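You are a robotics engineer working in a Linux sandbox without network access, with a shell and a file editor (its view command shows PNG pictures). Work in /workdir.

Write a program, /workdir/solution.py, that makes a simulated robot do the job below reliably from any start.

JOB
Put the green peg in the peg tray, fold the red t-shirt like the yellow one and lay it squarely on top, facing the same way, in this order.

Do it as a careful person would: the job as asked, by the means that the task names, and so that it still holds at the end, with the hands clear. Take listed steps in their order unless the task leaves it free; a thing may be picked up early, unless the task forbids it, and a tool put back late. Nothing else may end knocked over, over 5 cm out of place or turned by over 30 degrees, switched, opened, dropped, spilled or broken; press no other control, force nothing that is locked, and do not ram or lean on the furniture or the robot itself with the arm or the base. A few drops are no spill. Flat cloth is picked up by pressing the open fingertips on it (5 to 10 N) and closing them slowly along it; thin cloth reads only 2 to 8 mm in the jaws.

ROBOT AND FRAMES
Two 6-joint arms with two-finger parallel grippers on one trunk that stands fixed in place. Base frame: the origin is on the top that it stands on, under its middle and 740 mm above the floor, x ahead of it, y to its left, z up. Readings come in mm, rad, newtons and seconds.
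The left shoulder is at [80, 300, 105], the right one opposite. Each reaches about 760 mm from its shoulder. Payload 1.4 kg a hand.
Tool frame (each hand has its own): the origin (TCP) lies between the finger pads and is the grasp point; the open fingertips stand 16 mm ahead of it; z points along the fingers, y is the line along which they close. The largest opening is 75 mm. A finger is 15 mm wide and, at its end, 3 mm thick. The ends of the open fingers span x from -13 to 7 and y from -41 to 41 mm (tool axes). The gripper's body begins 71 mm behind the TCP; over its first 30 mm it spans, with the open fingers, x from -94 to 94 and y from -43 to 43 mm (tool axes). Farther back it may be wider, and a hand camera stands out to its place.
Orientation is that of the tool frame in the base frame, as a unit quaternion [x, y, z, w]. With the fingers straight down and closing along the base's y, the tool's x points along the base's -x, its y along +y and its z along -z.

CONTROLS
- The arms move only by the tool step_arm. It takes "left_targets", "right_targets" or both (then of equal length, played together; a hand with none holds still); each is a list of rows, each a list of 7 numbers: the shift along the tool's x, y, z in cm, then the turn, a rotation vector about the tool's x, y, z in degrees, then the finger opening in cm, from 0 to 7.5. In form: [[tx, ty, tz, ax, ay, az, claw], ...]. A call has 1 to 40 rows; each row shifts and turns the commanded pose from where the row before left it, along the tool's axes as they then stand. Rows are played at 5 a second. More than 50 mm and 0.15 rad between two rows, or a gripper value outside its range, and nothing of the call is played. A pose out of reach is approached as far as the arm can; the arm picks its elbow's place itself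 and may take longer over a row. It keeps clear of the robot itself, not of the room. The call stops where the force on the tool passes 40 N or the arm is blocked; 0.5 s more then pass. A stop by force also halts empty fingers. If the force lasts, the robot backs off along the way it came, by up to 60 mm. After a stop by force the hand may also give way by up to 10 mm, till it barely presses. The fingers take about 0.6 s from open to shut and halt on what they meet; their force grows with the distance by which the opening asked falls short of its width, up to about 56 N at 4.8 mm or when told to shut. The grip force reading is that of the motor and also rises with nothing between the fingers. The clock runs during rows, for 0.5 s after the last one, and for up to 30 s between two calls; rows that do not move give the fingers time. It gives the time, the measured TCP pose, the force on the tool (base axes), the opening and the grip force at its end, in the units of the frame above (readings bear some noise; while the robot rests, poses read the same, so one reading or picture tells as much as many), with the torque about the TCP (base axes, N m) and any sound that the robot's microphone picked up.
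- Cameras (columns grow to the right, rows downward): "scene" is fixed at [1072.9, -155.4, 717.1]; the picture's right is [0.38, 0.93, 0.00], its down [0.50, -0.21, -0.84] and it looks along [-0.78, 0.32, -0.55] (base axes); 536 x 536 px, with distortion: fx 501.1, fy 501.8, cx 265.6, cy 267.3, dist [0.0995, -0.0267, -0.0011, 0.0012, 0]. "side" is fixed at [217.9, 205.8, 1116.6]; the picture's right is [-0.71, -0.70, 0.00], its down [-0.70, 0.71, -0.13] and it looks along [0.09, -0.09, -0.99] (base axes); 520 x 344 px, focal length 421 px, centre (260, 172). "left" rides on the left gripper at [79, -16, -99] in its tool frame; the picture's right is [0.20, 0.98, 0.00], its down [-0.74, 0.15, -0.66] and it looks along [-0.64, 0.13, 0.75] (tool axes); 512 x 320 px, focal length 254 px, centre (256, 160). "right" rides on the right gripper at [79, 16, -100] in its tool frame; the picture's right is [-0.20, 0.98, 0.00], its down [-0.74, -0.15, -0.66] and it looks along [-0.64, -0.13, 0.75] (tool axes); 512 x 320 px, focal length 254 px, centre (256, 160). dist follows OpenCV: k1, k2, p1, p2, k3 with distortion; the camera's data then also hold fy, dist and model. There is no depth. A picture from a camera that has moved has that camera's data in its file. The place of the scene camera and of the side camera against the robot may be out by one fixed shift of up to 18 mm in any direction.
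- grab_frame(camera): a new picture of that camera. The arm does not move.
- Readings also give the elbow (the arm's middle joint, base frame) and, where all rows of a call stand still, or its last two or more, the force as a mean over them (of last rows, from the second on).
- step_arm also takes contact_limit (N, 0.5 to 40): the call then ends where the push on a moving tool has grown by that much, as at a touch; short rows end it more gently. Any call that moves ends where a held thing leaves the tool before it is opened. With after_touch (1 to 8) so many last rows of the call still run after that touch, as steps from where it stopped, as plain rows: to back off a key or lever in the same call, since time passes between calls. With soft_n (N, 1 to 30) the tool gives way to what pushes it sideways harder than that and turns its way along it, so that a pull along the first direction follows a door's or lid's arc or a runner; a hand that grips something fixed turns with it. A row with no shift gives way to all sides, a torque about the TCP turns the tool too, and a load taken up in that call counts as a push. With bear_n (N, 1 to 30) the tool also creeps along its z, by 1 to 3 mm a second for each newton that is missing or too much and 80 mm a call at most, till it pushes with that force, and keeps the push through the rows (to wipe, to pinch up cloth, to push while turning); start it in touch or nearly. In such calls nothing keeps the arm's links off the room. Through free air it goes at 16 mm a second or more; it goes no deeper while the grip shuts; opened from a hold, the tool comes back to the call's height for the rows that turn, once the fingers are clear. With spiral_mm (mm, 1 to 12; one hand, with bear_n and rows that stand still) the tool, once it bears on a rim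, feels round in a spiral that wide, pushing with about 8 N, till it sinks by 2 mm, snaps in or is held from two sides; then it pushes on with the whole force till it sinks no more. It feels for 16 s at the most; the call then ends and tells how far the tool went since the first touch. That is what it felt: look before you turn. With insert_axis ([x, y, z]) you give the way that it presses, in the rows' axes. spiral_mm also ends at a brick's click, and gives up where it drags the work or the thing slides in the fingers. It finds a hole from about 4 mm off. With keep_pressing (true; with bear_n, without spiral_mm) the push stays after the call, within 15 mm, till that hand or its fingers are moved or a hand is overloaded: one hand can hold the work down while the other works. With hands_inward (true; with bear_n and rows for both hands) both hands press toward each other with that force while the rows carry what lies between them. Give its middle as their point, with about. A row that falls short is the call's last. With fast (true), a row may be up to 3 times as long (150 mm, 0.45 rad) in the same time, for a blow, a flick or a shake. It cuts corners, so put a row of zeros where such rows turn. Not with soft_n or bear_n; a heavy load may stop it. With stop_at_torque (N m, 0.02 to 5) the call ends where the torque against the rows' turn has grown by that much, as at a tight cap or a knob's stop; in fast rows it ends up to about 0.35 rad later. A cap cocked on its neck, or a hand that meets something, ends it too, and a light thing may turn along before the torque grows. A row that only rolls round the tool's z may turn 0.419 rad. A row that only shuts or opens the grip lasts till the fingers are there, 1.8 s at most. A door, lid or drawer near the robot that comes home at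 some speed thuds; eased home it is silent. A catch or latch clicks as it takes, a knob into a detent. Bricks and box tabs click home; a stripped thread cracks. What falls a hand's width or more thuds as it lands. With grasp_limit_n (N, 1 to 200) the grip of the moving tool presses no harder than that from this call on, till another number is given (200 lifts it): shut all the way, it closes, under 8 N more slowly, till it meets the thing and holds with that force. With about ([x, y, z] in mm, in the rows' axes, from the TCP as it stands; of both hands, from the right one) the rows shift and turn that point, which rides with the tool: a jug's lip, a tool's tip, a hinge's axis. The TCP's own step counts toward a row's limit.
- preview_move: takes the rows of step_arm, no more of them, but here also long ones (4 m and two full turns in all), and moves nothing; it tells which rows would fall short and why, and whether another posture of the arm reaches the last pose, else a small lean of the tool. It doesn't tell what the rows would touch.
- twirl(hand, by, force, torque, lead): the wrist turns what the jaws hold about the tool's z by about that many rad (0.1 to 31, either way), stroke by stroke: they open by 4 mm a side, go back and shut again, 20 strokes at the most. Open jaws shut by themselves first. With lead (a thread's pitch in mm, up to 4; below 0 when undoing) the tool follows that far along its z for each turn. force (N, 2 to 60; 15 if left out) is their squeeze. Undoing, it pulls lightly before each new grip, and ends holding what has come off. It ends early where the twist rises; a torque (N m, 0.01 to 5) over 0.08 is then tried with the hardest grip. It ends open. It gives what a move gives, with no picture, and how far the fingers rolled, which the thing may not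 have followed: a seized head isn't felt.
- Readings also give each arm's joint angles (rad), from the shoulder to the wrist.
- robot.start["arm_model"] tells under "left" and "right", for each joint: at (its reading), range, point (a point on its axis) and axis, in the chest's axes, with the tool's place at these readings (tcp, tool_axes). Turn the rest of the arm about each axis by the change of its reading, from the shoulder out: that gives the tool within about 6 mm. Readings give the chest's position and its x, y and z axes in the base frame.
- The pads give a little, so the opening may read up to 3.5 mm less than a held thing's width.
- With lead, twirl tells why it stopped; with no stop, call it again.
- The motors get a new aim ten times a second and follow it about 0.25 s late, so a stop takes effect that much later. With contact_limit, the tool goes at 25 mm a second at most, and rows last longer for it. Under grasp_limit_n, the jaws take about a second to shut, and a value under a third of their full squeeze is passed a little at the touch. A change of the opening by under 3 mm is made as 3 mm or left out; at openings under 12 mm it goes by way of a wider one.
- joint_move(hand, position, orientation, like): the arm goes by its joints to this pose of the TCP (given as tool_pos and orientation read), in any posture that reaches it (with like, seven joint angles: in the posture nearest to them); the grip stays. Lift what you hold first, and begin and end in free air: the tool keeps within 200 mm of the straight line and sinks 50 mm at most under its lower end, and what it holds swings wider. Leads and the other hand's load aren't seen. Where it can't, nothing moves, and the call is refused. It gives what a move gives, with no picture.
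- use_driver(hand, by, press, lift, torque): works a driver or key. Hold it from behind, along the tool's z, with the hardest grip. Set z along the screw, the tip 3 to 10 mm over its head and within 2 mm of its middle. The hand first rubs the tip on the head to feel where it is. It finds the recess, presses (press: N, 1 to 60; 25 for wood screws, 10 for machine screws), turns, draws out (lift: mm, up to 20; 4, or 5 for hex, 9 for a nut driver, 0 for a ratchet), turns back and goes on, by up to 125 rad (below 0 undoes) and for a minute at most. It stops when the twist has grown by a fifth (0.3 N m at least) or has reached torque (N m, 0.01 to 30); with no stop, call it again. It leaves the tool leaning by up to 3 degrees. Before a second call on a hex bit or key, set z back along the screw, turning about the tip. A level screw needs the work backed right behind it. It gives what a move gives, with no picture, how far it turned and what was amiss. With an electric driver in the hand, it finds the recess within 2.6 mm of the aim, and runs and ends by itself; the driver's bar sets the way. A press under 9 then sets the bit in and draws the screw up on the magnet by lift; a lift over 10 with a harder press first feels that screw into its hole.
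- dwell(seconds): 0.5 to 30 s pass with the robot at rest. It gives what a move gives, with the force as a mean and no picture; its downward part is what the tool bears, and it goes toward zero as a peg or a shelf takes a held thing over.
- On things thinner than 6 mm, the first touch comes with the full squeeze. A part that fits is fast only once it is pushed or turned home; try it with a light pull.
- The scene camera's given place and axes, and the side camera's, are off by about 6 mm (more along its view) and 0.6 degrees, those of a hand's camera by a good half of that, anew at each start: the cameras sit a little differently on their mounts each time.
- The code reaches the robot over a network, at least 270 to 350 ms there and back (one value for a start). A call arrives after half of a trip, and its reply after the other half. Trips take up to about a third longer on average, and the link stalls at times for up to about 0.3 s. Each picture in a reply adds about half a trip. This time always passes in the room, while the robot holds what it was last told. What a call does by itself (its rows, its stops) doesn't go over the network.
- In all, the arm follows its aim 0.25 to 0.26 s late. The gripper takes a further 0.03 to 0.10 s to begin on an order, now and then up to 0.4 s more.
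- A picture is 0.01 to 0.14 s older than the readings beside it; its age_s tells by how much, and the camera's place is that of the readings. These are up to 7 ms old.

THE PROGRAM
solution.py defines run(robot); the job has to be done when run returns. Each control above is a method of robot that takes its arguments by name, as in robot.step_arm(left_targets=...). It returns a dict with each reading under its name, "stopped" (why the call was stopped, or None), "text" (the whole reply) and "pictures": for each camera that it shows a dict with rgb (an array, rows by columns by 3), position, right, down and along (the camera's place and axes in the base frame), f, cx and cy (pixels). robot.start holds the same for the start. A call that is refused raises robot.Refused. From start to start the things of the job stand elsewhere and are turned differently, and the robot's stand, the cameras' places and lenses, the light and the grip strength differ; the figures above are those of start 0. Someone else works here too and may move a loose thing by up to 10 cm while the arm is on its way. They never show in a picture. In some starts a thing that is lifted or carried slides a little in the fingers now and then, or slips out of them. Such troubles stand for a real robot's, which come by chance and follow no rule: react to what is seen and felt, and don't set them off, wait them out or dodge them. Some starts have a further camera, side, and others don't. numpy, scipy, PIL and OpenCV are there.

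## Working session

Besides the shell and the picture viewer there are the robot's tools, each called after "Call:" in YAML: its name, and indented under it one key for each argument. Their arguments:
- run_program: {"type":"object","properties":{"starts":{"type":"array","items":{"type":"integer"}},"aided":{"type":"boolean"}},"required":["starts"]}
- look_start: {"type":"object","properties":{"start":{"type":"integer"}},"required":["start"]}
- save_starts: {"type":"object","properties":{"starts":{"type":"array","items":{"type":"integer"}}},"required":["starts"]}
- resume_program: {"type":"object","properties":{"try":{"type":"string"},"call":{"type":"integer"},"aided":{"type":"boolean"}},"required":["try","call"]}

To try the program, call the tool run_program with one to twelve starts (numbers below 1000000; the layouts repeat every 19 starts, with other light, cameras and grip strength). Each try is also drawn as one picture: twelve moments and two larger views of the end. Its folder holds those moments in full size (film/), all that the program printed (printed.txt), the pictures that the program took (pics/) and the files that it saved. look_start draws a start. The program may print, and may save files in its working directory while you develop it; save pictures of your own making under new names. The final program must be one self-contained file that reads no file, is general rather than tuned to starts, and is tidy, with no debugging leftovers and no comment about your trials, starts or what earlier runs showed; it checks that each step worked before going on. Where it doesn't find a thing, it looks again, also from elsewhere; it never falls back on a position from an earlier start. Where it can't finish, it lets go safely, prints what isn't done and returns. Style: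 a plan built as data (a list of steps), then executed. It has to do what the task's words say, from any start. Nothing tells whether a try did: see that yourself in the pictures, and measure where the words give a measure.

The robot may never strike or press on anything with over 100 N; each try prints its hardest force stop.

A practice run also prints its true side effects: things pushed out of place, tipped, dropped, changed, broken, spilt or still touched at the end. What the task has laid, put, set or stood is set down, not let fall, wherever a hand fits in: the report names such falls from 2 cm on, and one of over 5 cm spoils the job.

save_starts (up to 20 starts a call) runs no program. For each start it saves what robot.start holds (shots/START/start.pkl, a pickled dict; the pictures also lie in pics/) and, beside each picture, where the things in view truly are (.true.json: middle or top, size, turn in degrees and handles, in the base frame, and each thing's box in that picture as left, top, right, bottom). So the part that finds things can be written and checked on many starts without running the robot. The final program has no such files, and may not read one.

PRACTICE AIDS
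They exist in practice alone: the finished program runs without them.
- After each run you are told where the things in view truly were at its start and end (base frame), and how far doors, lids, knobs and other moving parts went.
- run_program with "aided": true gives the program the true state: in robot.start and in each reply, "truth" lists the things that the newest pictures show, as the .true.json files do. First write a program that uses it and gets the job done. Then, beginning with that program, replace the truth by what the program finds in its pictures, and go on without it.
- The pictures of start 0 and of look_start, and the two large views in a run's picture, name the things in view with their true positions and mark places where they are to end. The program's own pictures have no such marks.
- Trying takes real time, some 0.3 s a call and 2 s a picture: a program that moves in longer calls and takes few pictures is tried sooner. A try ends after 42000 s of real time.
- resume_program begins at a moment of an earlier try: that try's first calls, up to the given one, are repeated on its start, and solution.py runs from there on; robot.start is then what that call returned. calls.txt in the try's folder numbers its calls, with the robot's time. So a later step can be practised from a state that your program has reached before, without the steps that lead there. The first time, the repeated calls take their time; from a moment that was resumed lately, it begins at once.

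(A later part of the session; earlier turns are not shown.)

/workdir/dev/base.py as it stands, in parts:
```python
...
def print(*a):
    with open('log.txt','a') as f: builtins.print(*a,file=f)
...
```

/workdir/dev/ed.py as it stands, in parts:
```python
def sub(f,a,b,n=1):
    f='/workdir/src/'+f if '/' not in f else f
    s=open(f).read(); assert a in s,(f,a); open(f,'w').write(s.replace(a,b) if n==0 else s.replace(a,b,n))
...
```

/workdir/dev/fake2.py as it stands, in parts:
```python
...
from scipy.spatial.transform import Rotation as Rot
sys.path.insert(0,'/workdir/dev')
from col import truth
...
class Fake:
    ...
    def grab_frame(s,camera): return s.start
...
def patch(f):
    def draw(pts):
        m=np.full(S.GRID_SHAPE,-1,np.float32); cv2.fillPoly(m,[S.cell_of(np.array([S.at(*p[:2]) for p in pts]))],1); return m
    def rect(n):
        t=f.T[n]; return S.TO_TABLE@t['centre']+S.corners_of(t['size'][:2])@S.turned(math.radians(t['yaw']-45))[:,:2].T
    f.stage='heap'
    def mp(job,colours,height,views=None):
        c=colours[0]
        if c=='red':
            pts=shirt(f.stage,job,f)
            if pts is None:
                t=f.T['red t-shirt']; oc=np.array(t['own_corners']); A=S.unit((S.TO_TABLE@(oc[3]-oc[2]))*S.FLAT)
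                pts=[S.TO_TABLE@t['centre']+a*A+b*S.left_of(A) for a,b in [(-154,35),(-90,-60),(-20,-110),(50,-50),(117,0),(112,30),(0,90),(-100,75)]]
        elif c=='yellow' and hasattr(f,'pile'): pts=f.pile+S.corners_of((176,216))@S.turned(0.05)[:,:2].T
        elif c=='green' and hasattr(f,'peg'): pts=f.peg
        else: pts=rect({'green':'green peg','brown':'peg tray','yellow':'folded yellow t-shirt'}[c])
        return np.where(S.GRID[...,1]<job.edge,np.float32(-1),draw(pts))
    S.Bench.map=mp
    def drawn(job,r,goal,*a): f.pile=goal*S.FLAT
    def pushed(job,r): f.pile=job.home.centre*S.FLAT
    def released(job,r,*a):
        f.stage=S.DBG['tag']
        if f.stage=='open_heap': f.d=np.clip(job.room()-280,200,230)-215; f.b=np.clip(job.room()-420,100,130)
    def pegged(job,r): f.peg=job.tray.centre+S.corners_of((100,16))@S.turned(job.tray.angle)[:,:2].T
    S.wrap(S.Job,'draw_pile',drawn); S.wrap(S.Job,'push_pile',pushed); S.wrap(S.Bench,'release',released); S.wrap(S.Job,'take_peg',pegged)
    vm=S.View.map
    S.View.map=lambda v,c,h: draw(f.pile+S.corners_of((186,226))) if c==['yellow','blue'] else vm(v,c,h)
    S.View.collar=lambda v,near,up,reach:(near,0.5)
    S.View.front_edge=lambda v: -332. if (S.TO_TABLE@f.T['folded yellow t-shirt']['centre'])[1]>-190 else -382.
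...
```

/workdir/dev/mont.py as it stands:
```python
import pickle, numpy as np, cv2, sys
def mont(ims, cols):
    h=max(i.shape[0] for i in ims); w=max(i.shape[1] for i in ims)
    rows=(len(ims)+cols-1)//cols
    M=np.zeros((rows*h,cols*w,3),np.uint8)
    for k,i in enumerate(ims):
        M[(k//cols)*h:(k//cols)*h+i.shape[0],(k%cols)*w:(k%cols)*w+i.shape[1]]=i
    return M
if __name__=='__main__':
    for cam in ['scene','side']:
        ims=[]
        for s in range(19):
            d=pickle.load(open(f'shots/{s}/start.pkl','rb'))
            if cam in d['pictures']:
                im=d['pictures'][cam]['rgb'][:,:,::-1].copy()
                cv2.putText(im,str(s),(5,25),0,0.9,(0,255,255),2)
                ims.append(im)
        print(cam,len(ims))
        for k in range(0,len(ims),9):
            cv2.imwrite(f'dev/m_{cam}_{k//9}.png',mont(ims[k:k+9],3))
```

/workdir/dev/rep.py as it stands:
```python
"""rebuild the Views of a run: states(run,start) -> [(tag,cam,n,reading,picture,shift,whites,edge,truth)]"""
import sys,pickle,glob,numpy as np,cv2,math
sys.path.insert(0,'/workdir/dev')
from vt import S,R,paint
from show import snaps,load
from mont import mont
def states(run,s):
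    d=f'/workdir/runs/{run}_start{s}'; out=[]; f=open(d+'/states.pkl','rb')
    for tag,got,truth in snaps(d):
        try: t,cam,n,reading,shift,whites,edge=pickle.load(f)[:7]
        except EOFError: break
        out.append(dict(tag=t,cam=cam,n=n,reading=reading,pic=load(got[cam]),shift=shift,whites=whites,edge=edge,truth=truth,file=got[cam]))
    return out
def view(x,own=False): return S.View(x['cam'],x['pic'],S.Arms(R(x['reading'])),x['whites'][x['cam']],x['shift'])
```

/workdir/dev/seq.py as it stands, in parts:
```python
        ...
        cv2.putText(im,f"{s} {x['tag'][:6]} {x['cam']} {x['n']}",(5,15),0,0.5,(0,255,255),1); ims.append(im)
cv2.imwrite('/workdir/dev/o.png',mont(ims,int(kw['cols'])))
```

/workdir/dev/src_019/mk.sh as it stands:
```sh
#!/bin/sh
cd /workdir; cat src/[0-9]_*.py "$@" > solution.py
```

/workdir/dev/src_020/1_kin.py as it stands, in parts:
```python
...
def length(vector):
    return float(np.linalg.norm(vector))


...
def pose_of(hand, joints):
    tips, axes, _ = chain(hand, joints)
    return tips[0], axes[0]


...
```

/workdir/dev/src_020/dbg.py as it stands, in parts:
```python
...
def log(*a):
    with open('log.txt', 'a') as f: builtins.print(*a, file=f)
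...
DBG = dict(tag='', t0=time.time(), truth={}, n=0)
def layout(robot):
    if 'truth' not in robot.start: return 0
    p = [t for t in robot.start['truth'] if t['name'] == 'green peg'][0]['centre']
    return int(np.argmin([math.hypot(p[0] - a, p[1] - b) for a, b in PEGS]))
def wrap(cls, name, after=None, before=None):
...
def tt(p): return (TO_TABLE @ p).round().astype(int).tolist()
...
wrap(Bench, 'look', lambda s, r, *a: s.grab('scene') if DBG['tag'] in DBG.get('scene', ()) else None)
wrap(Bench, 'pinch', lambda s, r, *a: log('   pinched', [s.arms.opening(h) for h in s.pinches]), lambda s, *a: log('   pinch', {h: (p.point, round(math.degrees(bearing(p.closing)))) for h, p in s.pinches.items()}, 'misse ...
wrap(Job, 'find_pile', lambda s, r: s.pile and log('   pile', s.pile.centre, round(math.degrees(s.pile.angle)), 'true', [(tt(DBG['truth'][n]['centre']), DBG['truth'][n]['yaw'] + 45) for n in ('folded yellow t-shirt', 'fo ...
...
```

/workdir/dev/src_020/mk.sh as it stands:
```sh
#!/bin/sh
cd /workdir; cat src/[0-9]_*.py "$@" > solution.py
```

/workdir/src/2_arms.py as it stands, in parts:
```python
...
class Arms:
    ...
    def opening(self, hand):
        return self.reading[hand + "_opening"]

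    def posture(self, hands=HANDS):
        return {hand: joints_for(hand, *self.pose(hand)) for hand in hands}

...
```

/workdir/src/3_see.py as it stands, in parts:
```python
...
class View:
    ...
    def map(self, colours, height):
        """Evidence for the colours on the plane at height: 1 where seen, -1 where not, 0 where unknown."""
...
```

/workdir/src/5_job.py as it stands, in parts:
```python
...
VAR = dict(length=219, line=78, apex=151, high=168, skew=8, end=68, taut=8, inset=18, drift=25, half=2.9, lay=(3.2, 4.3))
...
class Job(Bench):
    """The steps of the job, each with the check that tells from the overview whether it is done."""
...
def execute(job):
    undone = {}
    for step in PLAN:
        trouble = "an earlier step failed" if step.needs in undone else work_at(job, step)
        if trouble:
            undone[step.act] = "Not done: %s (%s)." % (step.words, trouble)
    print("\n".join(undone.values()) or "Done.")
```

```bash
cd /workdir; sed -i "s/draw(f.pile+S.corners_of((186,226)))/draw(f.pile[:2]+S.corners_of((186,226)))/" dev/fake2.py; python3 dev/fake2.py $(seq 0 18) | cut -c1-160 | grep "WARN\|SETB\|SHORT\|Not done\|Error"; cat > dev/r21.py <<'EOF'
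def run(robot):
    n = layout(robot); job = Job(robot)
    DBG['scene']=('lay_on_pile','return_pile')
    def slabs(s, r, *a):
        T = {t['name']: t for t in robot.grab_frame(camera='side')['truth'] if 'centre' in t}
        with open('snaps.txt', 'a') as f: builtins.print(repr(('slab', ('side',), {})), file=f)
        with open('states.pkl', 'ab') as f: pickle.dump(('slab', 'side', DBG['n'], {k: v for k, v in s.arms.reading.items() if k != 'pictures'}, s.offset, s.whites, s.edge), f)
        DBG['n'] += 1; DBG['truth'].update(T)
        log('   SLAB', [(n[7:-8], tt(T[n]['centre']), T[n]['yaw'] + 45) for n in ('folded yellow t-shirt', 'folded blue t-shirt') if n in T])
    if 'truth' in robot.start and hasattr(robot, 'twirl'):
        wrap(Job, 'draw_pile', slabs); wrap(Job, 'push_pile', slabs)
        wrap(Bench, 'touch', None, lambda s, posture, *a: log('   touch', {h: pose_of(h, q)[0] for h, q in posture.items()}))
    log('VARIANT',n,VAR,job.fixed); execute(job)
EOF
python3 - <<'EOF'
import sys; sys.path.insert(0,'/workdir/dev')
from ed import *
sub('dbg.py',"[s.arms.opening(h) for h in s.pinches]), lambda","[s.arms.opening(h) for h in s.pinches], 'deeper', [round(length(d)) for d in s.deeper.values()]), lambda")
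EOF
src/mk.sh src/dbg.py dev/r21.py; python3 dev/fake2.py 1 | tail -3; cp -r src dev/src_021
```

```text
WARN lay_on_pile CLOSE 63 20 row,ballL,ballR [8, 3, 3] of 10 [array([ 499.4, -166.4,  360.2]), array([ 496.1, -309.5,  356.7])]
WARN lay_on_pile CLOSE 64 24 row,ballL,ballR [4, 3, 3] of 11 [array([ 368.3, -106. ,  143.7]), array([ 369.1, -247.6,  141. ])]
WARN spread LIMIT left [420.6 -65.2 164.4] [-58.2  11.1  79.4  87.4   1.1  19.8]
WARN lay_on_pile CLOSE 65 24 row,ballL,ballR [4, 3, 3] of 11 [array([ 367.1, -106.3,  144.2]), array([ 368.6, -247.1,  141.3])]
WARN open_heap OWN right [  24.  -252.8  113. ]
   done? return_pile False
   pile [ 598. -226.   64.] 94 true [([592, -218, 31], 86.0), ([593, -221, 10], 83.0)]
   done? return_pile True
```

Call:
run_program:
  starts: [115,116,118,119,120,121,125,126,127,129,130,131]
  aided: true

```text
start 115: the program ran to its end; ended at 302 s after 113 calls; force stops 0; side effects: wj pile was pushed out of place; picture: runs/021_start115/film.png
truly, at the start (base frame, mm): green peg middle [206.0, -194.0, 8.0], turned 13.0 degrees; peg tray top [354.0, 400.0, 5.0], turned 45.0 degrees; red t-shirt middle [334.0, 126.0, 26.0], its own corners (two of the hem, then the upper outer ends) [[331.0, 145.0, 1.0], [298.0, 87.0, 1.0], [278.0, 50.0, 5.0], [365.0, 220.0, 1.0]], the middle of its top edge [235.0, 68.0, 1.0], 24% lying open; peg tray middle [354.0, 400.0, 15.0], turned 45.0 degrees; blue peg middle [342.0, 420.0, 13.0], turned 48.0 degrees; folded yellow t-shirt middle [573.0, 264.0, 31.0], turned 41.0 degrees; folded blue t-shirt middle [575.0, 263.0, 10.0], turned 38.0 degrees
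truly, at the end (base frame, mm): green peg middle [355.0, 395.0, 13.0], turned -136.0 degrees; peg tray top [354.0, 400.0, 5.0], turned 45.0 degrees; red t-shirt middle [453.0, 123.0, 52.0], its own corners (two of the hem, then the upper outer ends) [[375.0, 154.0, 43.0], [410.0, 209.0, 46.0], [397.0, 140.0, 51.0], [462.0, 133.0, 43.0]], the middle of its top edge [378.0, 214.0, 43.0], 31% lying open; blue peg middle [342.0, 420.0, 13.0], turned 47.0 degrees; peg tray middle [354.0, 400.0, 15.0], turned 45.0 degrees
Not done: put the pile back in its place (it did not come out right).

start 116: the program ran to its end; ended at 296 s after 111 calls; force stops 0; side effects: wj pile was pushed out of place; picture: runs/021_start116/film.png
truly, at the start (base frame, mm): green peg middle [263.0, -172.0, 8.0], turned -179.0 degrees; peg tray top [401.0, 439.0, 5.0], turned 61.0 degrees; red t-shirt middle [369.0, 138.0, 26.0], its own corners (two of the hem, then the upper outer ends) [[369.0, 157.0, 1.0], [328.0, 104.0, 1.0], [302.0, 70.0, 5.0], [414.0, 226.0, 1.0]], the middle of its top edge [262.0, 95.0, 1.0], 24% lying open; peg tray middle [401.0, 439.0, 15.0], turned 61.0 degrees; blue peg middle [384.0, 454.0, 13.0], turned 64.0 degrees; folded yellow t-shirt middle [663.0, 351.0, 31.0], turned 50.0 degrees; folded blue t-shirt middle [658.0, 347.0, 10.0], turned 47.0 degrees
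truly, at the end (base frame, mm): green peg middle [423.0, 430.0, 13.0], turned 59.0 degrees; peg tray top [403.0, 438.0, 5.0], turned 61.0 degrees; red t-shirt middle [463.0, 133.0, 53.0], its own corners (two of the hem, then the upper outer ends) [[432.0, 195.0, 43.0], [435.0, 240.0, 43.0], [418.0, 126.0, 52.0], [472.0, 180.0, 43.0]], the middle of its top edge [395.0, 227.0, 43.0], 28% lying open; blue peg middle [386.0, 452.0, 13.0], turned 64.0 degrees; peg tray middle [403.0, 438.0, 15.0], turned 61.0 degrees
Not done: put the pile back in its place (it did not come out right).

start 118: the program ran to its end; ended at 231 s after 94 calls; force stops 0; side effects: none; picture: runs/021_start118/film.png
truly, at the start (base frame, mm): green peg middle [235.0, -58.0, 8.0], turned 9.0 degrees; peg tray top [349.0, 503.0, 5.0], turned 50.0 degrees; red t-shirt middle [322.0, 81.0, 26.0], its own corners (two of the hem, then the upper outer ends) [[316.0, 99.0, 1.0], [296.0, 35.0, 1.0], [283.0, -5.0, 5.0], [333.0, 179.0, 1.0]], the middle of its top edge [237.0, 4.0, 1.0], 24% lying open; peg tray middle [349.0, 503.0, 15.0], turned 50.0 degrees; folded yellow t-shirt middle [615.0, 364.0, 31.0], turned 46.0 degrees; folded blue t-shirt middle [614.0, 361.0, 10.0], turned 43.0 degrees; blue peg middle [336.0, 521.0, 13.0], turned 53.0 degrees
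truly, at the end (base frame, mm): green peg middle [367.0, 485.0, 13.0], turned 50.0 degrees; peg tray top [356.0, 498.0, 5.0], turned 50.0 degrees; red t-shirt middle [615.0, 360.0, 54.0], its own corners (two of the hem, then the upper outer ends) [[525.0, 427.0, 43.0], [547.0, 436.0, 46.0], [587.0, 361.0, 51.0], [614.0, 398.0, 43.0]], the middle of its top edge [542.0, 424.0, 60.0], 27% lying open; blue peg middle [342.0, 516.0, 13.0], turned 53.0 degrees; peg tray middle [356.0, 498.0, 15.0], turned 50.0 degrees
Done.

start 119: the program ran to its end; ended at 303 s after 120 calls; force stops 0; side effects: wj pile was pushed out of place; picture: runs/021_start119/film.png
truly, at the start (base frame, mm): green peg middle [181.0, -95.0, 8.0], turned 174.0 degrees; peg tray top [321.0, 423.0, 5.0], turned 76.0 degrees; red t-shirt middle [230.0, 71.0, 26.0], its own corners (two of the hem, then the upper outer ends) [[219.0, 87.0, 1.0], [213.0, 20.0, 1.0], [210.0, -22.0, 5.0], [219.0, 169.0, 1.0]], the middle of its top edge [163.0, -23.0, 1.0], 24% lying open; folded yellow t-shirt middle [541.0, 309.0, 31.0], turned 52.0 degrees; folded blue t-shirt middle [536.0, 304.0, 10.0], turned 50.0 degrees; peg tray middle [321.0, 423.0, 15.0], turned 76.0 degrees; blue peg middle [301.0, 433.0, 13.0], turned 79.0 degrees
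truly, at the end (base frame, mm): green peg middle [336.0, 412.0, 13.0], turned -106.0 degrees; peg tray top [322.0, 423.0, 5.0], turned 76.0 degrees; red t-shirt middle [423.0, 107.0, 52.0], its own corners (two of the hem, then the upper outer ends) [[541.0, 62.0, 0.0], [425.0, 86.0, 50.0], [384.0, 85.0, 57.0], [379.0, 164.0, 42.0]], the middle of its top edge [335.0, 223.0, 43.0], 31% lying open; blue peg middle [301.0, 433.0, 13.0], turned 79.0 degrees; peg tray middle [322.0, 423.0, 15.0], turned 76.0 degrees
Not done: fold its sides and lay it squarely on the pile (the t-shirt lies neither halved on the table nor squarely on the pile).
Not done: put the pile back in its place (it did not come out right).

start 120: the program ran to its end; ended at 239 s after 99 calls; force stops 0; side effects: none; picture: runs/021_start120/film.png
truly, at the start (base frame, mm): green peg middle [191.0, -144.0, 8.0], turned 41.0 degrees; peg tray top [422.0, 605.0, 5.0], turned 17.0 degrees; red t-shirt middle [394.0, 234.0, 26.0], its own corners (two of the hem, then the upper outer ends) [[389.0, 253.0, 1.0], [361.0, 192.0, 1.0], [344.0, 153.0, 5.0], [416.0, 331.0, 1.0]], the middle of its top edge [300.0, 168.0, 1.0], 24% lying open; folded yellow t-shirt middle [658.0, 424.0, 31.0], turned 53.0 degrees; folded blue t-shirt middle [652.0, 419.0, 10.0], turned 50.0 degrees; peg tray middle [422.0, 605.0, 15.0], turned 17.0 degrees; blue peg middle [420.0, 627.0, 13.0], turned 20.0 degrees
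truly, at the end (base frame, mm): green peg middle [428.0, 587.0, 13.0], turned -163.0 degrees; peg tray top [423.0, 601.0, 5.0], turned 16.0 degrees; red t-shirt middle [661.0, 420.0, 52.0], its own corners (two of the hem, then the upper outer ends) [[585.0, 430.0, 43.0], [597.0, 482.0, 43.0], [600.0, 402.0, 54.0], [658.0, 432.0, 43.0]], the middle of its top edge [569.0, 505.0, 40.0], 30% lying open; blue peg middle [421.0, 625.0, 13.0], turned 19.0 degrees; peg tray middle [423.0, 601.0, 15.0], turned 16.0 degrees
Not done: fold its sides and lay it squarely on the pile (the t-shirt lies neither halved on the table nor squarely on the pile).

start 121: the program ran to its end; ended at 339 s after 130 calls; force stops 0; side effects: wj pile was pushed out of place; picture: runs/021_start121/film.png
truly, at the start (base frame, mm): green peg middle [225.0, 153.0, 8.0], turned -87.0 degrees; peg tray top [386.0, 538.0, 5.0], turned 30.0 degrees; red t-shirt middle [406.0, 141.0, 26.0], its own corners (two of the hem, then the upper outer ends) [[400.0, 159.0, 1.0], [377.0, 96.0, 1.0], [363.0, 56.0, 5.0], [420.0, 239.0, 1.0]], the middle of its top edge [317.0, 67.0, 1.0], 24% lying open; peg tray middle [386.0, 538.0, 15.0], turned 30.0 degrees; blue peg middle [379.0, 560.0, 13.0], turned 33.0 degrees; folded yellow t-shirt middle [691.0, 381.0, 31.0], turned 52.0 degrees; folded blue t-shirt middle [685.0, 376.0, 10.0], turned 50.0 degrees
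truly, at the end (base frame, mm): green peg middle [385.0, 532.0, 13.0], turned 38.0 degrees; peg tray top [386.0, 538.0, 5.0], turned 30.0 degrees; red t-shirt middle [465.0, 116.0, 53.0], its own corners (two of the hem, then the upper outer ends) [[356.0, 153.0, 43.0], [401.0, 211.0, 43.0], [431.0, 103.0, 57.0], [446.0, 159.0, 43.0]], the middle of its top edge [394.0, 189.0, 49.0], 29% lying open; blue peg middle [378.0, 561.0, 13.0], turned 32.0 degrees; peg tray middle [386.0, 538.0, 15.0], turned 30.0 degrees
Not done: put the pile back in its place (it did not come out right).

start 125: the program ran to its end; ended at 287 s after 112 calls; force stops 0; side effects: wj pile was pushed out of place; picture: runs/021_start125/film.png
truly, at the start (base frame, mm): green peg middle [171.0, 18.0, 8.0], turned -142.0 degrees; peg tray top [388.0, 495.0, 5.0], turned 28.0 degrees; red t-shirt middle [348.0, 209.0, 26.0], its own corners (two of the hem, then the upper outer ends) [[343.0, 227.0, 1.0], [314.0, 167.0, 1.0], [296.0, 129.0, 5.0], [373.0, 304.0, 1.0]], the middle of its top edge [252.0, 145.0, 1.0], 24% lying open; peg tray middle [388.0, 495.0, 15.0], turned 28.0 degrees; blue peg middle [382.0, 516.0, 13.0], turned 31.0 degrees; folded yellow t-shirt middle [666.0, 438.0, 31.0], turned 51.0 degrees; folded blue t-shirt middle [661.0, 433.0, 10.0], turned 49.0 degrees
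truly, at the end (base frame, mm): green peg middle [397.0, 480.0, 13.0], turned 29.0 degrees; peg tray top [388.0, 495.0, 5.0], turned 28.0 degrees; red t-shirt middle [420.0, 165.0, 53.0], its own corners (two of the hem, then the upper outer ends) [[351.0, 221.0, 43.0], [367.0, 271.0, 43.0], [373.0, 174.0, 53.0], [442.0, 186.0, 42.0]], the middle of its top edge [340.0, 245.0, 50.0], 28% lying open; blue peg middle [382.0, 516.0, 13.0], turned 31.0 degrees; peg tray middle [388.0, 495.0, 15.0], turned 28.0 degrees
Not done: put the pile back in its place (it did not come out right).

start 126: the program ran to its end; ended at 285 s after 111 calls; force stops 0; side effects: wj pile was pushed out of place; picture: runs/021_start126/film.png
truly, at the start (base frame, mm): green peg middle [165.0, 81.0, 8.0], turned -24.0 degrees; peg tray top [386.0, 547.0, 5.0], turned 71.0 degrees; red t-shirt middle [341.0, 133.0, 26.0], its own corners (two of the hem, then the upper outer ends) [[329.0, 149.0, 1.0], [327.0, 82.0, 1.0], [326.0, 40.0, 5.0], [324.0, 231.0, 1.0]], the middle of its top edge [279.0, 36.0, 1.0], 24% lying open; folded yellow t-shirt middle [608.0, 310.0, 31.0], turned 43.0 degrees; folded blue t-shirt middle [608.0, 308.0, 10.0], turned 41.0 degrees; peg tray middle [386.0, 547.0, 15.0], turned 71.0 degrees; blue peg middle [367.0, 559.0, 13.0], turned 74.0 degrees
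truly, at the end (base frame, mm): green peg middle [404.0, 550.0, 13.0], turned 70.0 degrees; peg tray top [386.0, 547.0, 5.0], turned 71.0 degrees; red t-shirt middle [447.0, 121.0, 54.0], its own corners (two of the hem, then the upper outer ends) [[363.0, 162.0, 43.0], [405.0, 197.0, 43.0], [393.0, 114.0, 53.0], [449.0, 147.0, 42.0]], the middle of its top edge [364.0, 206.0, 43.0], 29% lying open; blue peg middle [367.0, 559.0, 13.0], turned 74.0 degrees; peg tray middle [386.0, 547.0, 15.0], turned 71.0 degrees
Not done: put the pile back in its place (it did not come out right).

start 127: the program ran to its end; ended at 288 s after 111 calls; force stops 0; side effects: wj pile was pushed out of place; picture: runs/021_start127/film.png
truly, at the start (base frame, mm): green peg middle [273.0, -64.0, 8.0], turned 25.0 degrees; peg tray top [355.0, 448.0, 5.0], turned 84.0 degrees; red t-shirt middle [330.0, 196.0, 26.0], its own corners (two of the hem, then the upper outer ends) [[318.0, 211.0, 1.0], [320.0, 144.0, 1.0], [323.0, 102.0, 5.0], [306.0, 292.0, 1.0]], the middle of its top edge [276.0, 95.0, 1.0], 24% lying open; folded yellow t-shirt middle [559.0, 319.0, 31.0], turned 43.0 degrees; peg tray middle [355.0, 448.0, 15.0], turned 84.0 degrees; folded blue t-shirt middle [559.0, 318.0, 10.0], turned 41.0 degrees; blue peg middle [334.0, 455.0, 13.0], turned 87.0 degrees
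truly, at the end (base frame, mm): green peg middle [375.0, 445.0, 13.0], turned 82.0 degrees; peg tray top [356.0, 448.0, 5.0], turned 83.0 degrees; red t-shirt middle [418.0, 164.0, 53.0], its own corners (two of the hem, then the upper outer ends) [[303.0, 213.0, 43.0], [356.0, 245.0, 43.0], [370.0, 141.0, 56.0], [411.0, 192.0, 43.0]], the middle of its top edge [357.0, 251.0, 62.0], 29% lying open; blue peg middle [336.0, 455.0, 13.0], turned 86.0 degrees; peg tray middle [356.0, 448.0, 15.0], turned 83.0 degrees
Not done: put the pile back in its place (it did not come out right).

start 129: the program ran to its end; ended at 307 s after 121 calls; force stops 0; side effects: wj pile was pushed out of place; picture: runs/021_start129/film.png
truly, at the start (base frame, mm): green peg middle [247.0, -120.0, 8.0], turned -99.0 degrees; peg tray top [412.0, 441.0, 5.0], turned 23.0 degrees; red t-shirt middle [297.0, 48.0, 26.0], its own corners (two of the hem, then the upper outer ends) [[283.0, 61.0, 1.0], [293.0, -5.0, 1.0], [300.0, -47.0, 5.0], [264.0, 141.0, 1.0]], the middle of its top edge [255.0, -58.0, 1.0], 24% lying open; peg tray middle [412.0, 441.0, 15.0], turned 23.0 degrees; folded yellow t-shirt middle [557.0, 251.0, 31.0], turned 50.0 degrees; blue peg middle [408.0, 463.0, 13.0], turned 26.0 degrees; folded blue t-shirt middle [552.0, 247.0, 10.0], turned 48.0 degrees
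truly, at the end (base frame, mm): green peg middle [422.0, 418.0, 13.0], turned 25.0 degrees; peg tray top [413.0, 436.0, 5.0], turned 24.0 degrees; red t-shirt middle [464.0, 134.0, 52.0], its own corners (two of the hem, then the upper outer ends) [[399.0, 182.0, 43.0], [407.0, 225.0, 43.0], [421.0, 129.0, 51.0], [456.0, 177.0, 45.0]], the middle of its top edge [383.0, 209.0, 45.0], 28% lying open; blue peg middle [410.0, 456.0, 13.0], turned 28.0 degrees; peg tray middle [413.0, 436.0, 15.0], turned 24.0 degrees
Not done: put the pile back in its place (it did not come out right).

start 130: the program ran to its end; ended at 302 s after 116 calls; force stops 0; side effects: wj pile was pushed out of place; picture: runs/021_start130/film.png
truly, at the start (base frame, mm): green peg middle [233.0, -151.0, 8.0], turned -134.0 degrees; peg tray top [401.0, 396.0, 5.0], turned 48.0 degrees; red t-shirt middle [354.0, 79.0, 26.0], its own corners (two of the hem, then the upper outer ends) [[345.0, 96.0, 1.0], [333.0, 30.0, 1.0], [326.0, -12.0, 5.0], [353.0, 178.0, 1.0]], the middle of its top edge [279.0, -8.0, 1.0], 24% lying open; peg tray middle [401.0, 396.0, 15.0], turned 48.0 degrees; blue peg middle [388.0, 415.0, 13.0], turned 51.0 degrees; folded yellow t-shirt middle [578.0, 270.0, 31.0], turned 44.0 degrees; folded blue t-shirt middle [578.0, 267.0, 10.0], turned 42.0 degrees
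truly, at the end (base frame, mm): green peg middle [407.0, 389.0, 13.0], turned 45.0 degrees; peg tray top [401.0, 396.0, 5.0], turned 48.0 degrees; red t-shirt middle [474.0, 129.0, 52.0], its own corners (two of the hem, then the upper outer ends) [[412.0, 169.0, 46.0], [441.0, 209.0, 43.0], [447.0, 117.0, 52.0], [461.0, 192.0, 43.0]], the middle of its top edge [394.0, 223.0, 43.0], 31% lying open; blue peg middle [388.0, 415.0, 13.0], turned 51.0 degrees; peg tray middle [401.0, 396.0, 15.0], turned 48.0 degrees
Not done: put the pile back in its place (it did not come out right).

start 131: the program ran to its end; ended at 348 s after 137 calls; force stops 0; side effects: wj pile was pushed out of place; picture: runs/021_start131/film.png
truly, at the start (base frame, mm): green peg middle [59.0, -107.0, 8.0], turned -159.0 degrees; peg tray top [349.0, 372.0, 5.0], turned 13.0 degrees; red t-shirt middle [205.0, -17.0, 26.0], its own corners (two of the hem, then the upper outer ends) [[191.0, -5.0, 1.0], [202.0, -70.0, 1.0], [210.0, -112.0, 5.0], [169.0, 75.0, 1.0]], the middle of its top edge [164.0, -125.0, 1.0], 24% lying open; peg tray middle [349.0, 372.0, 15.0], turned 13.0 degrees; blue peg middle [349.0, 394.0, 13.0], turned 16.0 degrees; folded yellow t-shirt middle [477.0, 170.0, 31.0], turned 39.0 degrees; folded blue t-shirt middle [479.0, 170.0, 10.0], turned 36.0 degrees
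truly, at the end (base frame, mm): green peg middle [353.0, 346.0, 13.0], turned -170.0 degrees; peg tray top [350.0, 366.0, 5.0], turned 13.0 degrees; red t-shirt middle [469.0, 110.0, 53.0], its own corners (two of the hem, then the upper outer ends) [[358.0, 184.0, 43.0], [401.0, 217.0, 43.0], [441.0, 88.0, 50.0], [470.0, 116.0, 42.0]], the middle of its top edge [416.0, 184.0, 50.0], 31% lying open; blue peg middle [349.0, 390.0, 13.0], turned 16.0 degrees; peg tray middle [350.0, 366.0, 15.0], turned 13.0 degrees
Not done: put the pile back in its place (it did not come out right).
```

```bash
cd /workdir; awk '/== return/{f=1} f' runs/021_start115/log.txt | cut -c1-200 | head -14; python3 - <<'EOF'
import sys; sys.path.insert(0,'/workdir/dev')
from rep import *
ims=[]
for s in (115,116,118,119,120,121,125,126,127,129,130,131):
    x=[x for x in states('021',s) if x['tag']=='return_pile' and x['cam']=='left'][0]; v=view(x)
    im=x['pic']['rgb'][:,:,::-1].copy(); im[v.clear==0]//=3; cv2.putText(im,str(s),(5,20),0,0.7,(0,255,255),2); ims.append(im)
    print(s,x['whites']['left'].round(2).tolist(),v.white.round(2).tolist(),(v.map(['yellow','blue'],15)>0).sum())
cv2.imwrite('/workdir/dev/o.png',mont(ims,3))
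EOF
```

```text
== return_pile call 72
[218.9s real 2849] return_pile rows 31  
     left at [ 282.  -213.4   40. ] err [ 2.   6.3 -5. ] jerr [-0.3  0.7  0.7  0.5  1.1 -1.3] tilt 14 open 0.0 F [ 0.4 -1.3  1.7]
   SLAB [('yellow', [412, -220, 31], 90.0), ('blue', [412, -222, 10], 88.0)]
   SETBACK act the pile is not where it was
[222.0s real 2858] return_pile rows 6  
     left at [ 286.2 -216.3  117.8] err [ 4.2 -2.9  2.8] jerr [ 0.3  0.3 -0.8  0.2  1.  -0. ] tilt 15 open 39.5 F [ 0.6 -0.8 -1.5]
     right at [-139.6 -533.8  253.4] err [-0.7  1.2  4.6] jerr [-0.  -0.6 -0.3  0.1 -0.2  0.3] tilt 46 open 40.3 F [ 0.3 -0.1  2.9]
[228.3s real 2873] return_pile rows 27  
     left at [475.7 304.6 238.2] err [-1.7 -1.8  5.3] jerr [-0.4 -1.  -0.2  0.1  0.3  0.4] tilt 46 open 39.5 F [2.1 0.7 2.8]
     right at [-134.5 -539.5  245.7] err [ 1.  -2.5  0.1] jerr [-0.3  0.5 -0.2 -0.3  0.9 -0.5] tilt 45 open 40.3 F [-1.   1.5  2.1]
   truth [[374, -156, 43], [438, -142, 46], [380, -182, 51], [421, -233, 43]] neck [419, -116, 43] open 0.31 top 77.0
   pile [ 410. -218.   39.] 92 true [([412, -220, 31], 90.0), ([412, -222, 10], 88.0)]
   done? return_pile False
115 [0.07999999821186066, 0.1599999964237213, 5.159999847412109] [0.07000000029802322, 0.15000000596046448, 5.099999904632568] 1
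116 [0.10999999940395355, 0.18000000715255737, 5.0] [0.10000000149011612, 0.17000000178813934, 5.130000114440918] 0
118 [0.05000000074505806, 0.11999999731779099, 4.829999923706055] [0.03999999910593033, 0.11999999731779099, 4.869999885559082] 3142
119 [0.009999999776482582, 0.11999999731779099, 5.110000133514404] [0.009999999776482582, 0.10999999940395355, 5.099999904632568] 196
120 [0.07999999821186066, 0.17000000178813934, 4.940000057220459] [0.09000000357627869, 0.1899999976158142, 4.809999942779541] 653
121 [0.07999999821186066, 0.1899999976158142, 5.21999979019165] [0.09000000357627869, 0.1899999976158142, 5.139999866485596] 11
125 [0.009999999776482582, 0.10999999940395355, 5.059999942779541] [0.019999999552965164, 0.10999999940395355, 5.039999961853027] 0
126 [0.05999999865889549, 0.1599999964237213, 4.96999979019165] [0.05000000074505806, 0.15000000596046448, 5.039999961853027] 0
127 [0.019999999552965164, 0.12999999523162842, 4.980000019073486] [0.019999999552965164, 0.12999999523162842, 5.03000020980835] 0
129 [0.07999999821186066, 0.1899999976158142, 5.0] [0.07999999821186066, 0.1899999976158142, 4.989999771118164] 0
130 [0.03999999910593033, 0.17000000178813934, 4.929999828338623] [0.03999999910593033, 0.17000000178813934, 4.760000228881836] 0
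131 [-0.019999999552965164, 0.07999999821186066, 4.96999979019165] [-0.029999999329447746, 0.07999999821186066, 4.929999828338623] 2
```

View /workdir/dev/o.png

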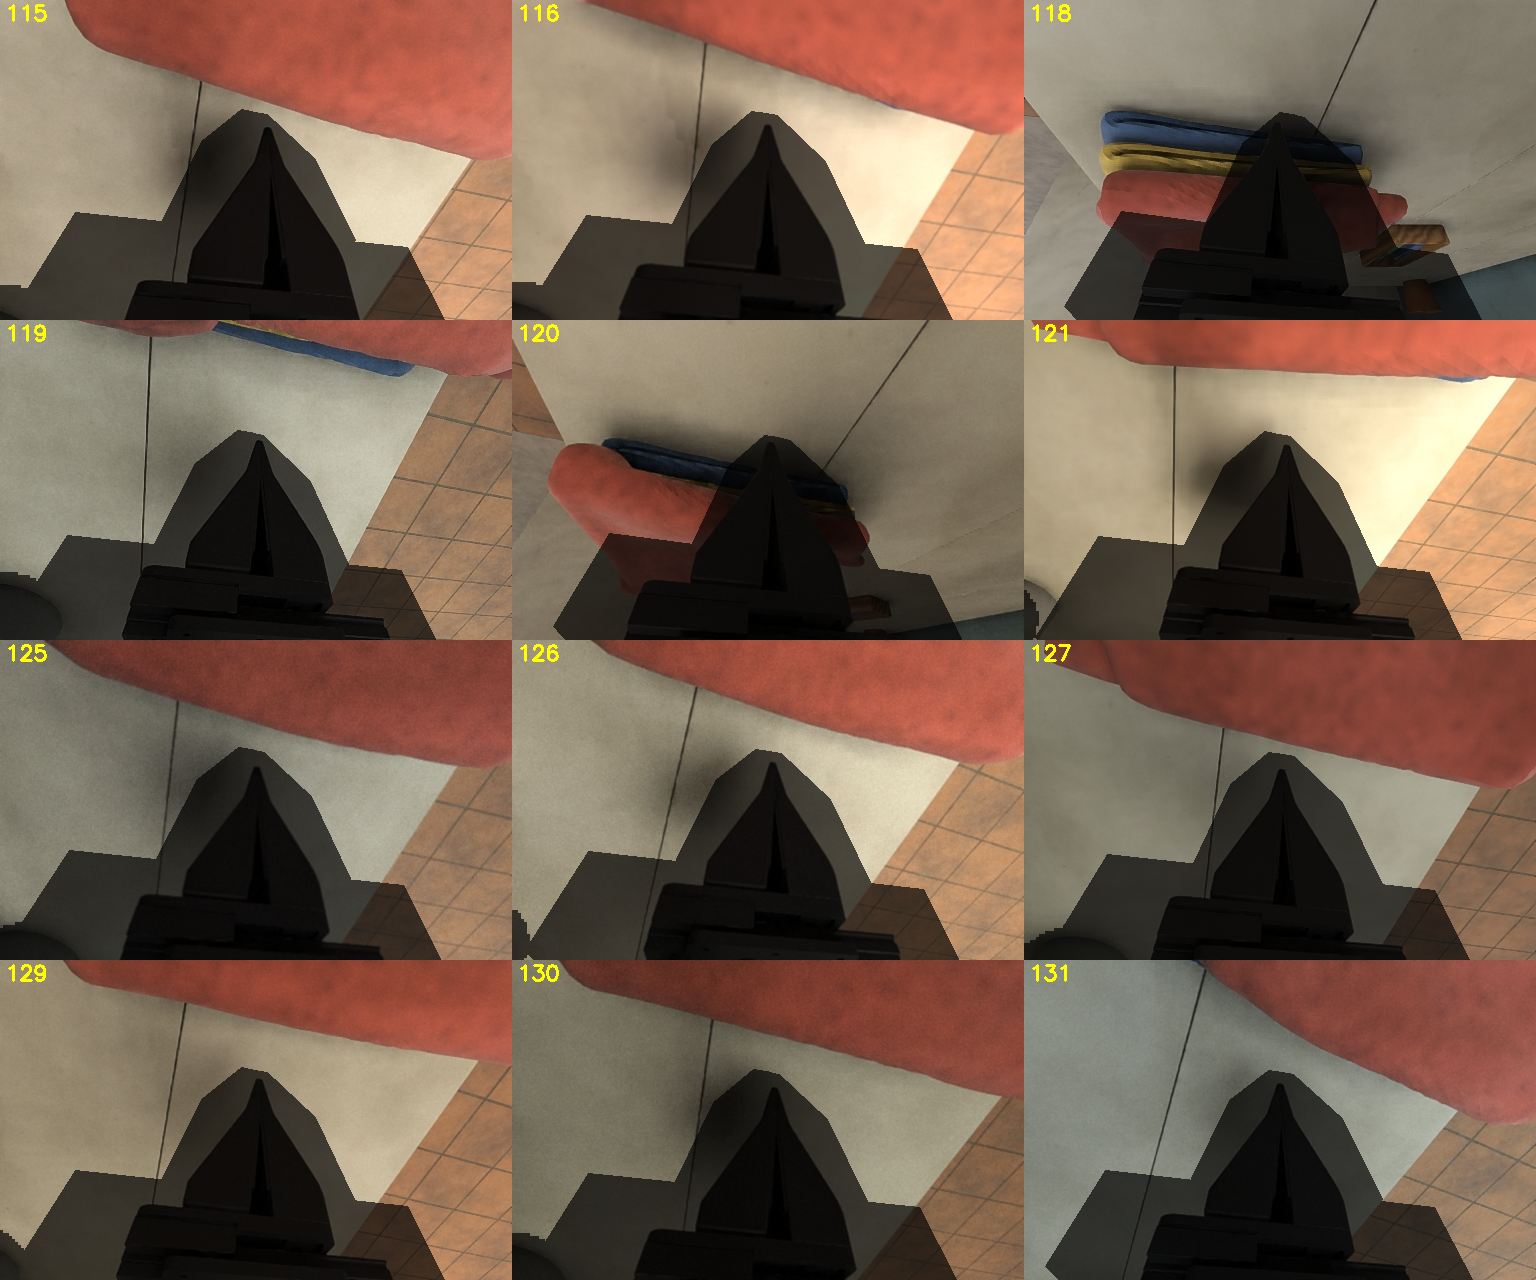

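```bash
cd /workdir; for d in runs/021_start*; do echo -n "${d##*/} "; awk '/^== /{t=substr($2,1,4)} /pinched/{sub(/ *pinched /,""); sub(/ deeper \[0, 0\]/,""); printf "%s%s ", t, $0} /SETBACK act/{if(t!="retu")printf "!%s ", $3$4$5$6}' $d/log.txt; echo; done; python3 dev/t20.py 021; python3 dev/fin.py 021; for s in 118 120; do grep "SLAB\|touch {'left': array([^)]*)}\|   pile" runs/021_start$s/log.txt | sed -n '1p;$p' | cut -c1-150;  grep "SLAB\|touch" runs/021_start$s/log.txt | tail -4| cut -c1-150; done
```

```text
021_start115 open[3.4, 6.8] spre[3.1, 5.7] fold[3.9, 3.9] lay_[4.7, 6.0] 
021_start116 open[5.9, 5.3] spre[2.6, 4.3] fold[5.0, 4.6] lay_[3.6, 5.3] 
021_start118 open[8.1, 4.7] spre[3.1, 6.0] fold[4.2, 3.9] lay_[5.7, 6.0] 
021_start119 open[6.2, 4.8] spre[2.9, 7.3] fold[4.1, 4.2] deeper [16, 0] lay_[4.1, 4.8] !thet-shirtliesneither 
021_start120 open[7.1, 4.4] spre[2.7, 4.8] fold[3.6, 4.0] lay_[3.4, 6.1] !thet-shirtliesneither 
021_start121 open[6.5, 6.0] spre[4.2, 5.4] spre[6.5, 3.1] fold[3.6, 4.2] deeper [8, 0] lay_[4.9, 5.3] 
021_start125 open[5.3, 5.8] spre[5.2, 6.8] fold[4.3, 5.0] lay_[4.4, 6.5] 
021_start126 open[6.1, 8.0] spre[2.7, 6.8] fold[4.6, 4.2] lay_[4.6, 6.1] 
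021_start127 open[3.5, 4.8] spre[3.2, 5.8] fold[3.5, 3.8] lay_[5.1, 6.1] 
021_start129 open[8.5, 5.1] spre[3.0, 6.9] fold[4.3, 4.3] lay_[5.0, 5.5] 
021_start130 open[4.1, 6.1] spre[2.4, 6.1] fold[3.1, 5.1] deeper [0, 8] lay_[4.4, 5.8] 
021_start131 open[5.6, 6.5] spre[2.6, 7.5] fold[4.4, 4.2] lay_[4.2, 5.8] 
 115 len 392 Tspan 250 [3.9, 3.9] deeper [0, 0] | hem1 ( 176  -60) hem0 ( 112  202) neck ( 210   79) | R (  18   -4) L ( 153    4) mR [-1.  2.] mL [  9. -16.] [4.7, 6.0] deeper [0, 0] ang -6
 116 len 422 Tspan 250 [5.0, 4.6] deeper [0, 0] | hem1 ( 187  -26) hem0 ( 144  257) neck ( 210   78) | R (  21    2) L ( 150   -4) mR [-1. 12.] mL [-1.  5.] [3.6, 5.3] deeper [0, 0] ang 0
 118 len 412 Tspan 246 [4.2, 3.9] deeper [0, 0] | hem1 ( 208  -22) hem0 ( 161  216) neck ( 208   87) | R (  28   -5) L ( 151   -8) mR [10.  4.] mL [-3. -0.] [5.7, 6.0] deeper [0, 0] ang -3
 119 len 427 Tspan 217 [4.1, 4.2] deeper [16, 0] | hem1 ( 195  -25) hem0 ( 190  198) neck ( 205   71) | R (  22   -2) L ( 153    4) mR [-1.  4.] mL [ 2. 25.] [4.1, 4.8] deeper [0, 0] ang 2
 120 len 407 Tspan 239 [3.6, 4.0] deeper [0, 0] | hem1 ( 178  -50) hem0 ( 156  214) neck ( 225   68) | R (  19   -1) L ( 149    2) mR [-8. 13.] mL [2. 1.] [3.4, 6.1] deeper [0, 0] ang 0
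 121 len 391 Tspan 250 [3.6, 4.2] deeper [8, 0] | hem1 ( 198  -48) hem0 ( 169  216) neck ( 192   75) | R (  33   -3) L ( 150    1) mR [6. 8.] mL [-3. -0.] [4.9, 5.3] deeper [0, 0] ang 2
 125 len 433 Tspan 232 [4.3, 5.0] deeper [0, 0] | hem1 ( 205  -29) hem0 ( 194  258) neck ( 216   83) | R (  22   -2) L ( 154   -5) mR [ 4. 11.] mL [-1. -2.] [4.4, 6.5] deeper [0, 0] ang -6
 126 len 428 Tspan 250 [4.6, 4.2] deeper [0, 0] | hem1 ( 163  -71) hem0 ( 154  212) neck ( 213   70) | R (  22   -1) L ( 152   -4) mR [-5.  7.] mL [-10. -12.] [4.6, 6.1] deeper [0, 0] ang 0
 127 len 436 Tspan 243 [3.5, 3.8] deeper [0, 0] | hem1 ( 202  -44) hem0 ( 152  207) neck ( 200   78) | R (  34    3) L ( 151    2) mR [ 4. 14.] mL [-11.   2.] [5.1, 6.1] deeper [0, 0] ang -0
 129 len 432 Tspan 250 [4.3, 4.3] deeper [0, 0] | hem1 ( 214  -51) hem0 ( 127  236) neck ( 214   83) | R (  30   -2) L ( 149   -6) mR [15.  8.] mL [ 2. -4.] [5.0, 5.5] deeper [0, 0] ang 0
 130 len 412 Tspan 250 [3.1, 5.1] deeper [0, 8] | hem1 ( 177  -57) hem0 ( 166  230) neck ( 223   76) | R (  36   -3) L ( 151    1) mR [20. 14.] mL [-2. -6.] [4.4, 5.8] deeper [0, 0] ang 5
 131 len 408 Tspan 250 [4.4, 4.2] deeper [0, 0] | hem1 ( 220  -81) hem0 ( 218  234) neck ( 184   84) | R (  18    1) L ( 152   -4) mR [5. 4.] mL [-14.   1.] [4.2, 5.8] deeper [0, 0] ang 0
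 115 LL LR UR UL (-111 -112) ( +88 -110) ( +88  +98) ( -98  +82) neck (  +6 +104 z43) mid ( -5 -13) top 77 yaw 90
 116 LL LR UR UL ( -81 -113) ( +92  -98) ( +88 +104) ( -94  +92) neck (  +4 +111 z43) mid ( +2  -5) top 75 yaw 82
 118 LL LR UR UL ( -86  -91) (+103  -93) ( +76 +117) ( -73 +123) neck (  -3  +97 z59) mid ( +5  +1) top 81 yaw 88
 119 LL LR UR UL ( -71 -156) ( +85 -110) ( +71 +105) ( -99  +78) neck (  +8 +104 z43) mid (-12 -40) top 88 yaw 90
 120 LL LR UR UL (-105 -115) ( +92  -98) ( +83 +118) (-102  +85) neck (  +8 +119 z41) mid ( -5  -6) top 74 yaw 91
 121 LL LR UR UL ( -74 -106) (+107 -106) (+102  +95) ( -86 +107) neck ( +25  +90 z49) mid (+11 -11) top 80 yaw 97
 125 LL LR UR UL ( -89 -110) ( +82 -102) ( +83 +106) ( -88 +101) neck (  -4 +107 z50) mid ( -4  -6) top 77 yaw 90
 126 LL LR UR UL ( -83 -108) ( +88  -99) ( +82 +110) (-102  +89) neck (  -6 +117 z43) mid ( -5  -2) top 77 yaw 89
 127 LL LR UR UL ( -91 -103) ( +91 -103) ( +83 +109) ( -98 +109) neck (  +9  +99 z62) mid ( -2  -6) top 81 yaw 86
 129 LL LR UR UL ( -92 -108) ( +87 -106) ( +74 +104) (-101  +90) neck (  +1 +103 z45) mid ( -4  -7) top 78 yaw 95
 130 LL LR UR UL ( -86 -127) (+106 -116) ( +95  +87) ( -96  +86) neck ( +12 +102 z43) mid ( +5 -21) top 73 yaw 89
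 131 LL LR UR UL ( -76 -126) (+106 -115) ( +88 +110) ( -92 +106) neck ( +13  +67 z50) mid ( +4 -24) top 80 yaw 86
   pile [ 688. -174.   39.] 93 true []
   pile [ 680. -178.   64.] 93 true [([682, -181, 31], 89.0), ([669, -181, 10], 86.0)]
   SLAB [('yellow', [438, -175, 31], 89.0), ('blue', [437, -177, 10], 86.0)]
   touch {'right': array([ 477. , -252.5,   42. ]), 'left': array([ 477. , -111.5,   42. ])}
   touch {'left': array([ 298., -193.,    0.])}
   SLAB [('yellow', [682, -181, 31], 89.0), ('blue', [669, -181, 10], 86.0)]
   pile [ 768. -156.   39.] 98 true []
   pile [ 770. -166.   64.] 99 true [([767, -164, 31], 98.0), ([752, -165, 10], 95.0)]
   SLAB [('yellow', [415, -185, 31], 93.0), ('blue', [412, -185, 10], 91.0)]
   touch {'right': array([ 463.8, -253.2,   42. ]), 'left': array([ 454. , -112.5,   42. ])}
   touch {'left': array([ 274.9, -195.7,   -0. ])}
   SLAB [('yellow', [767, -164, 31], 98.0), ('blue', [752, -165, 10], 95.0)]
```

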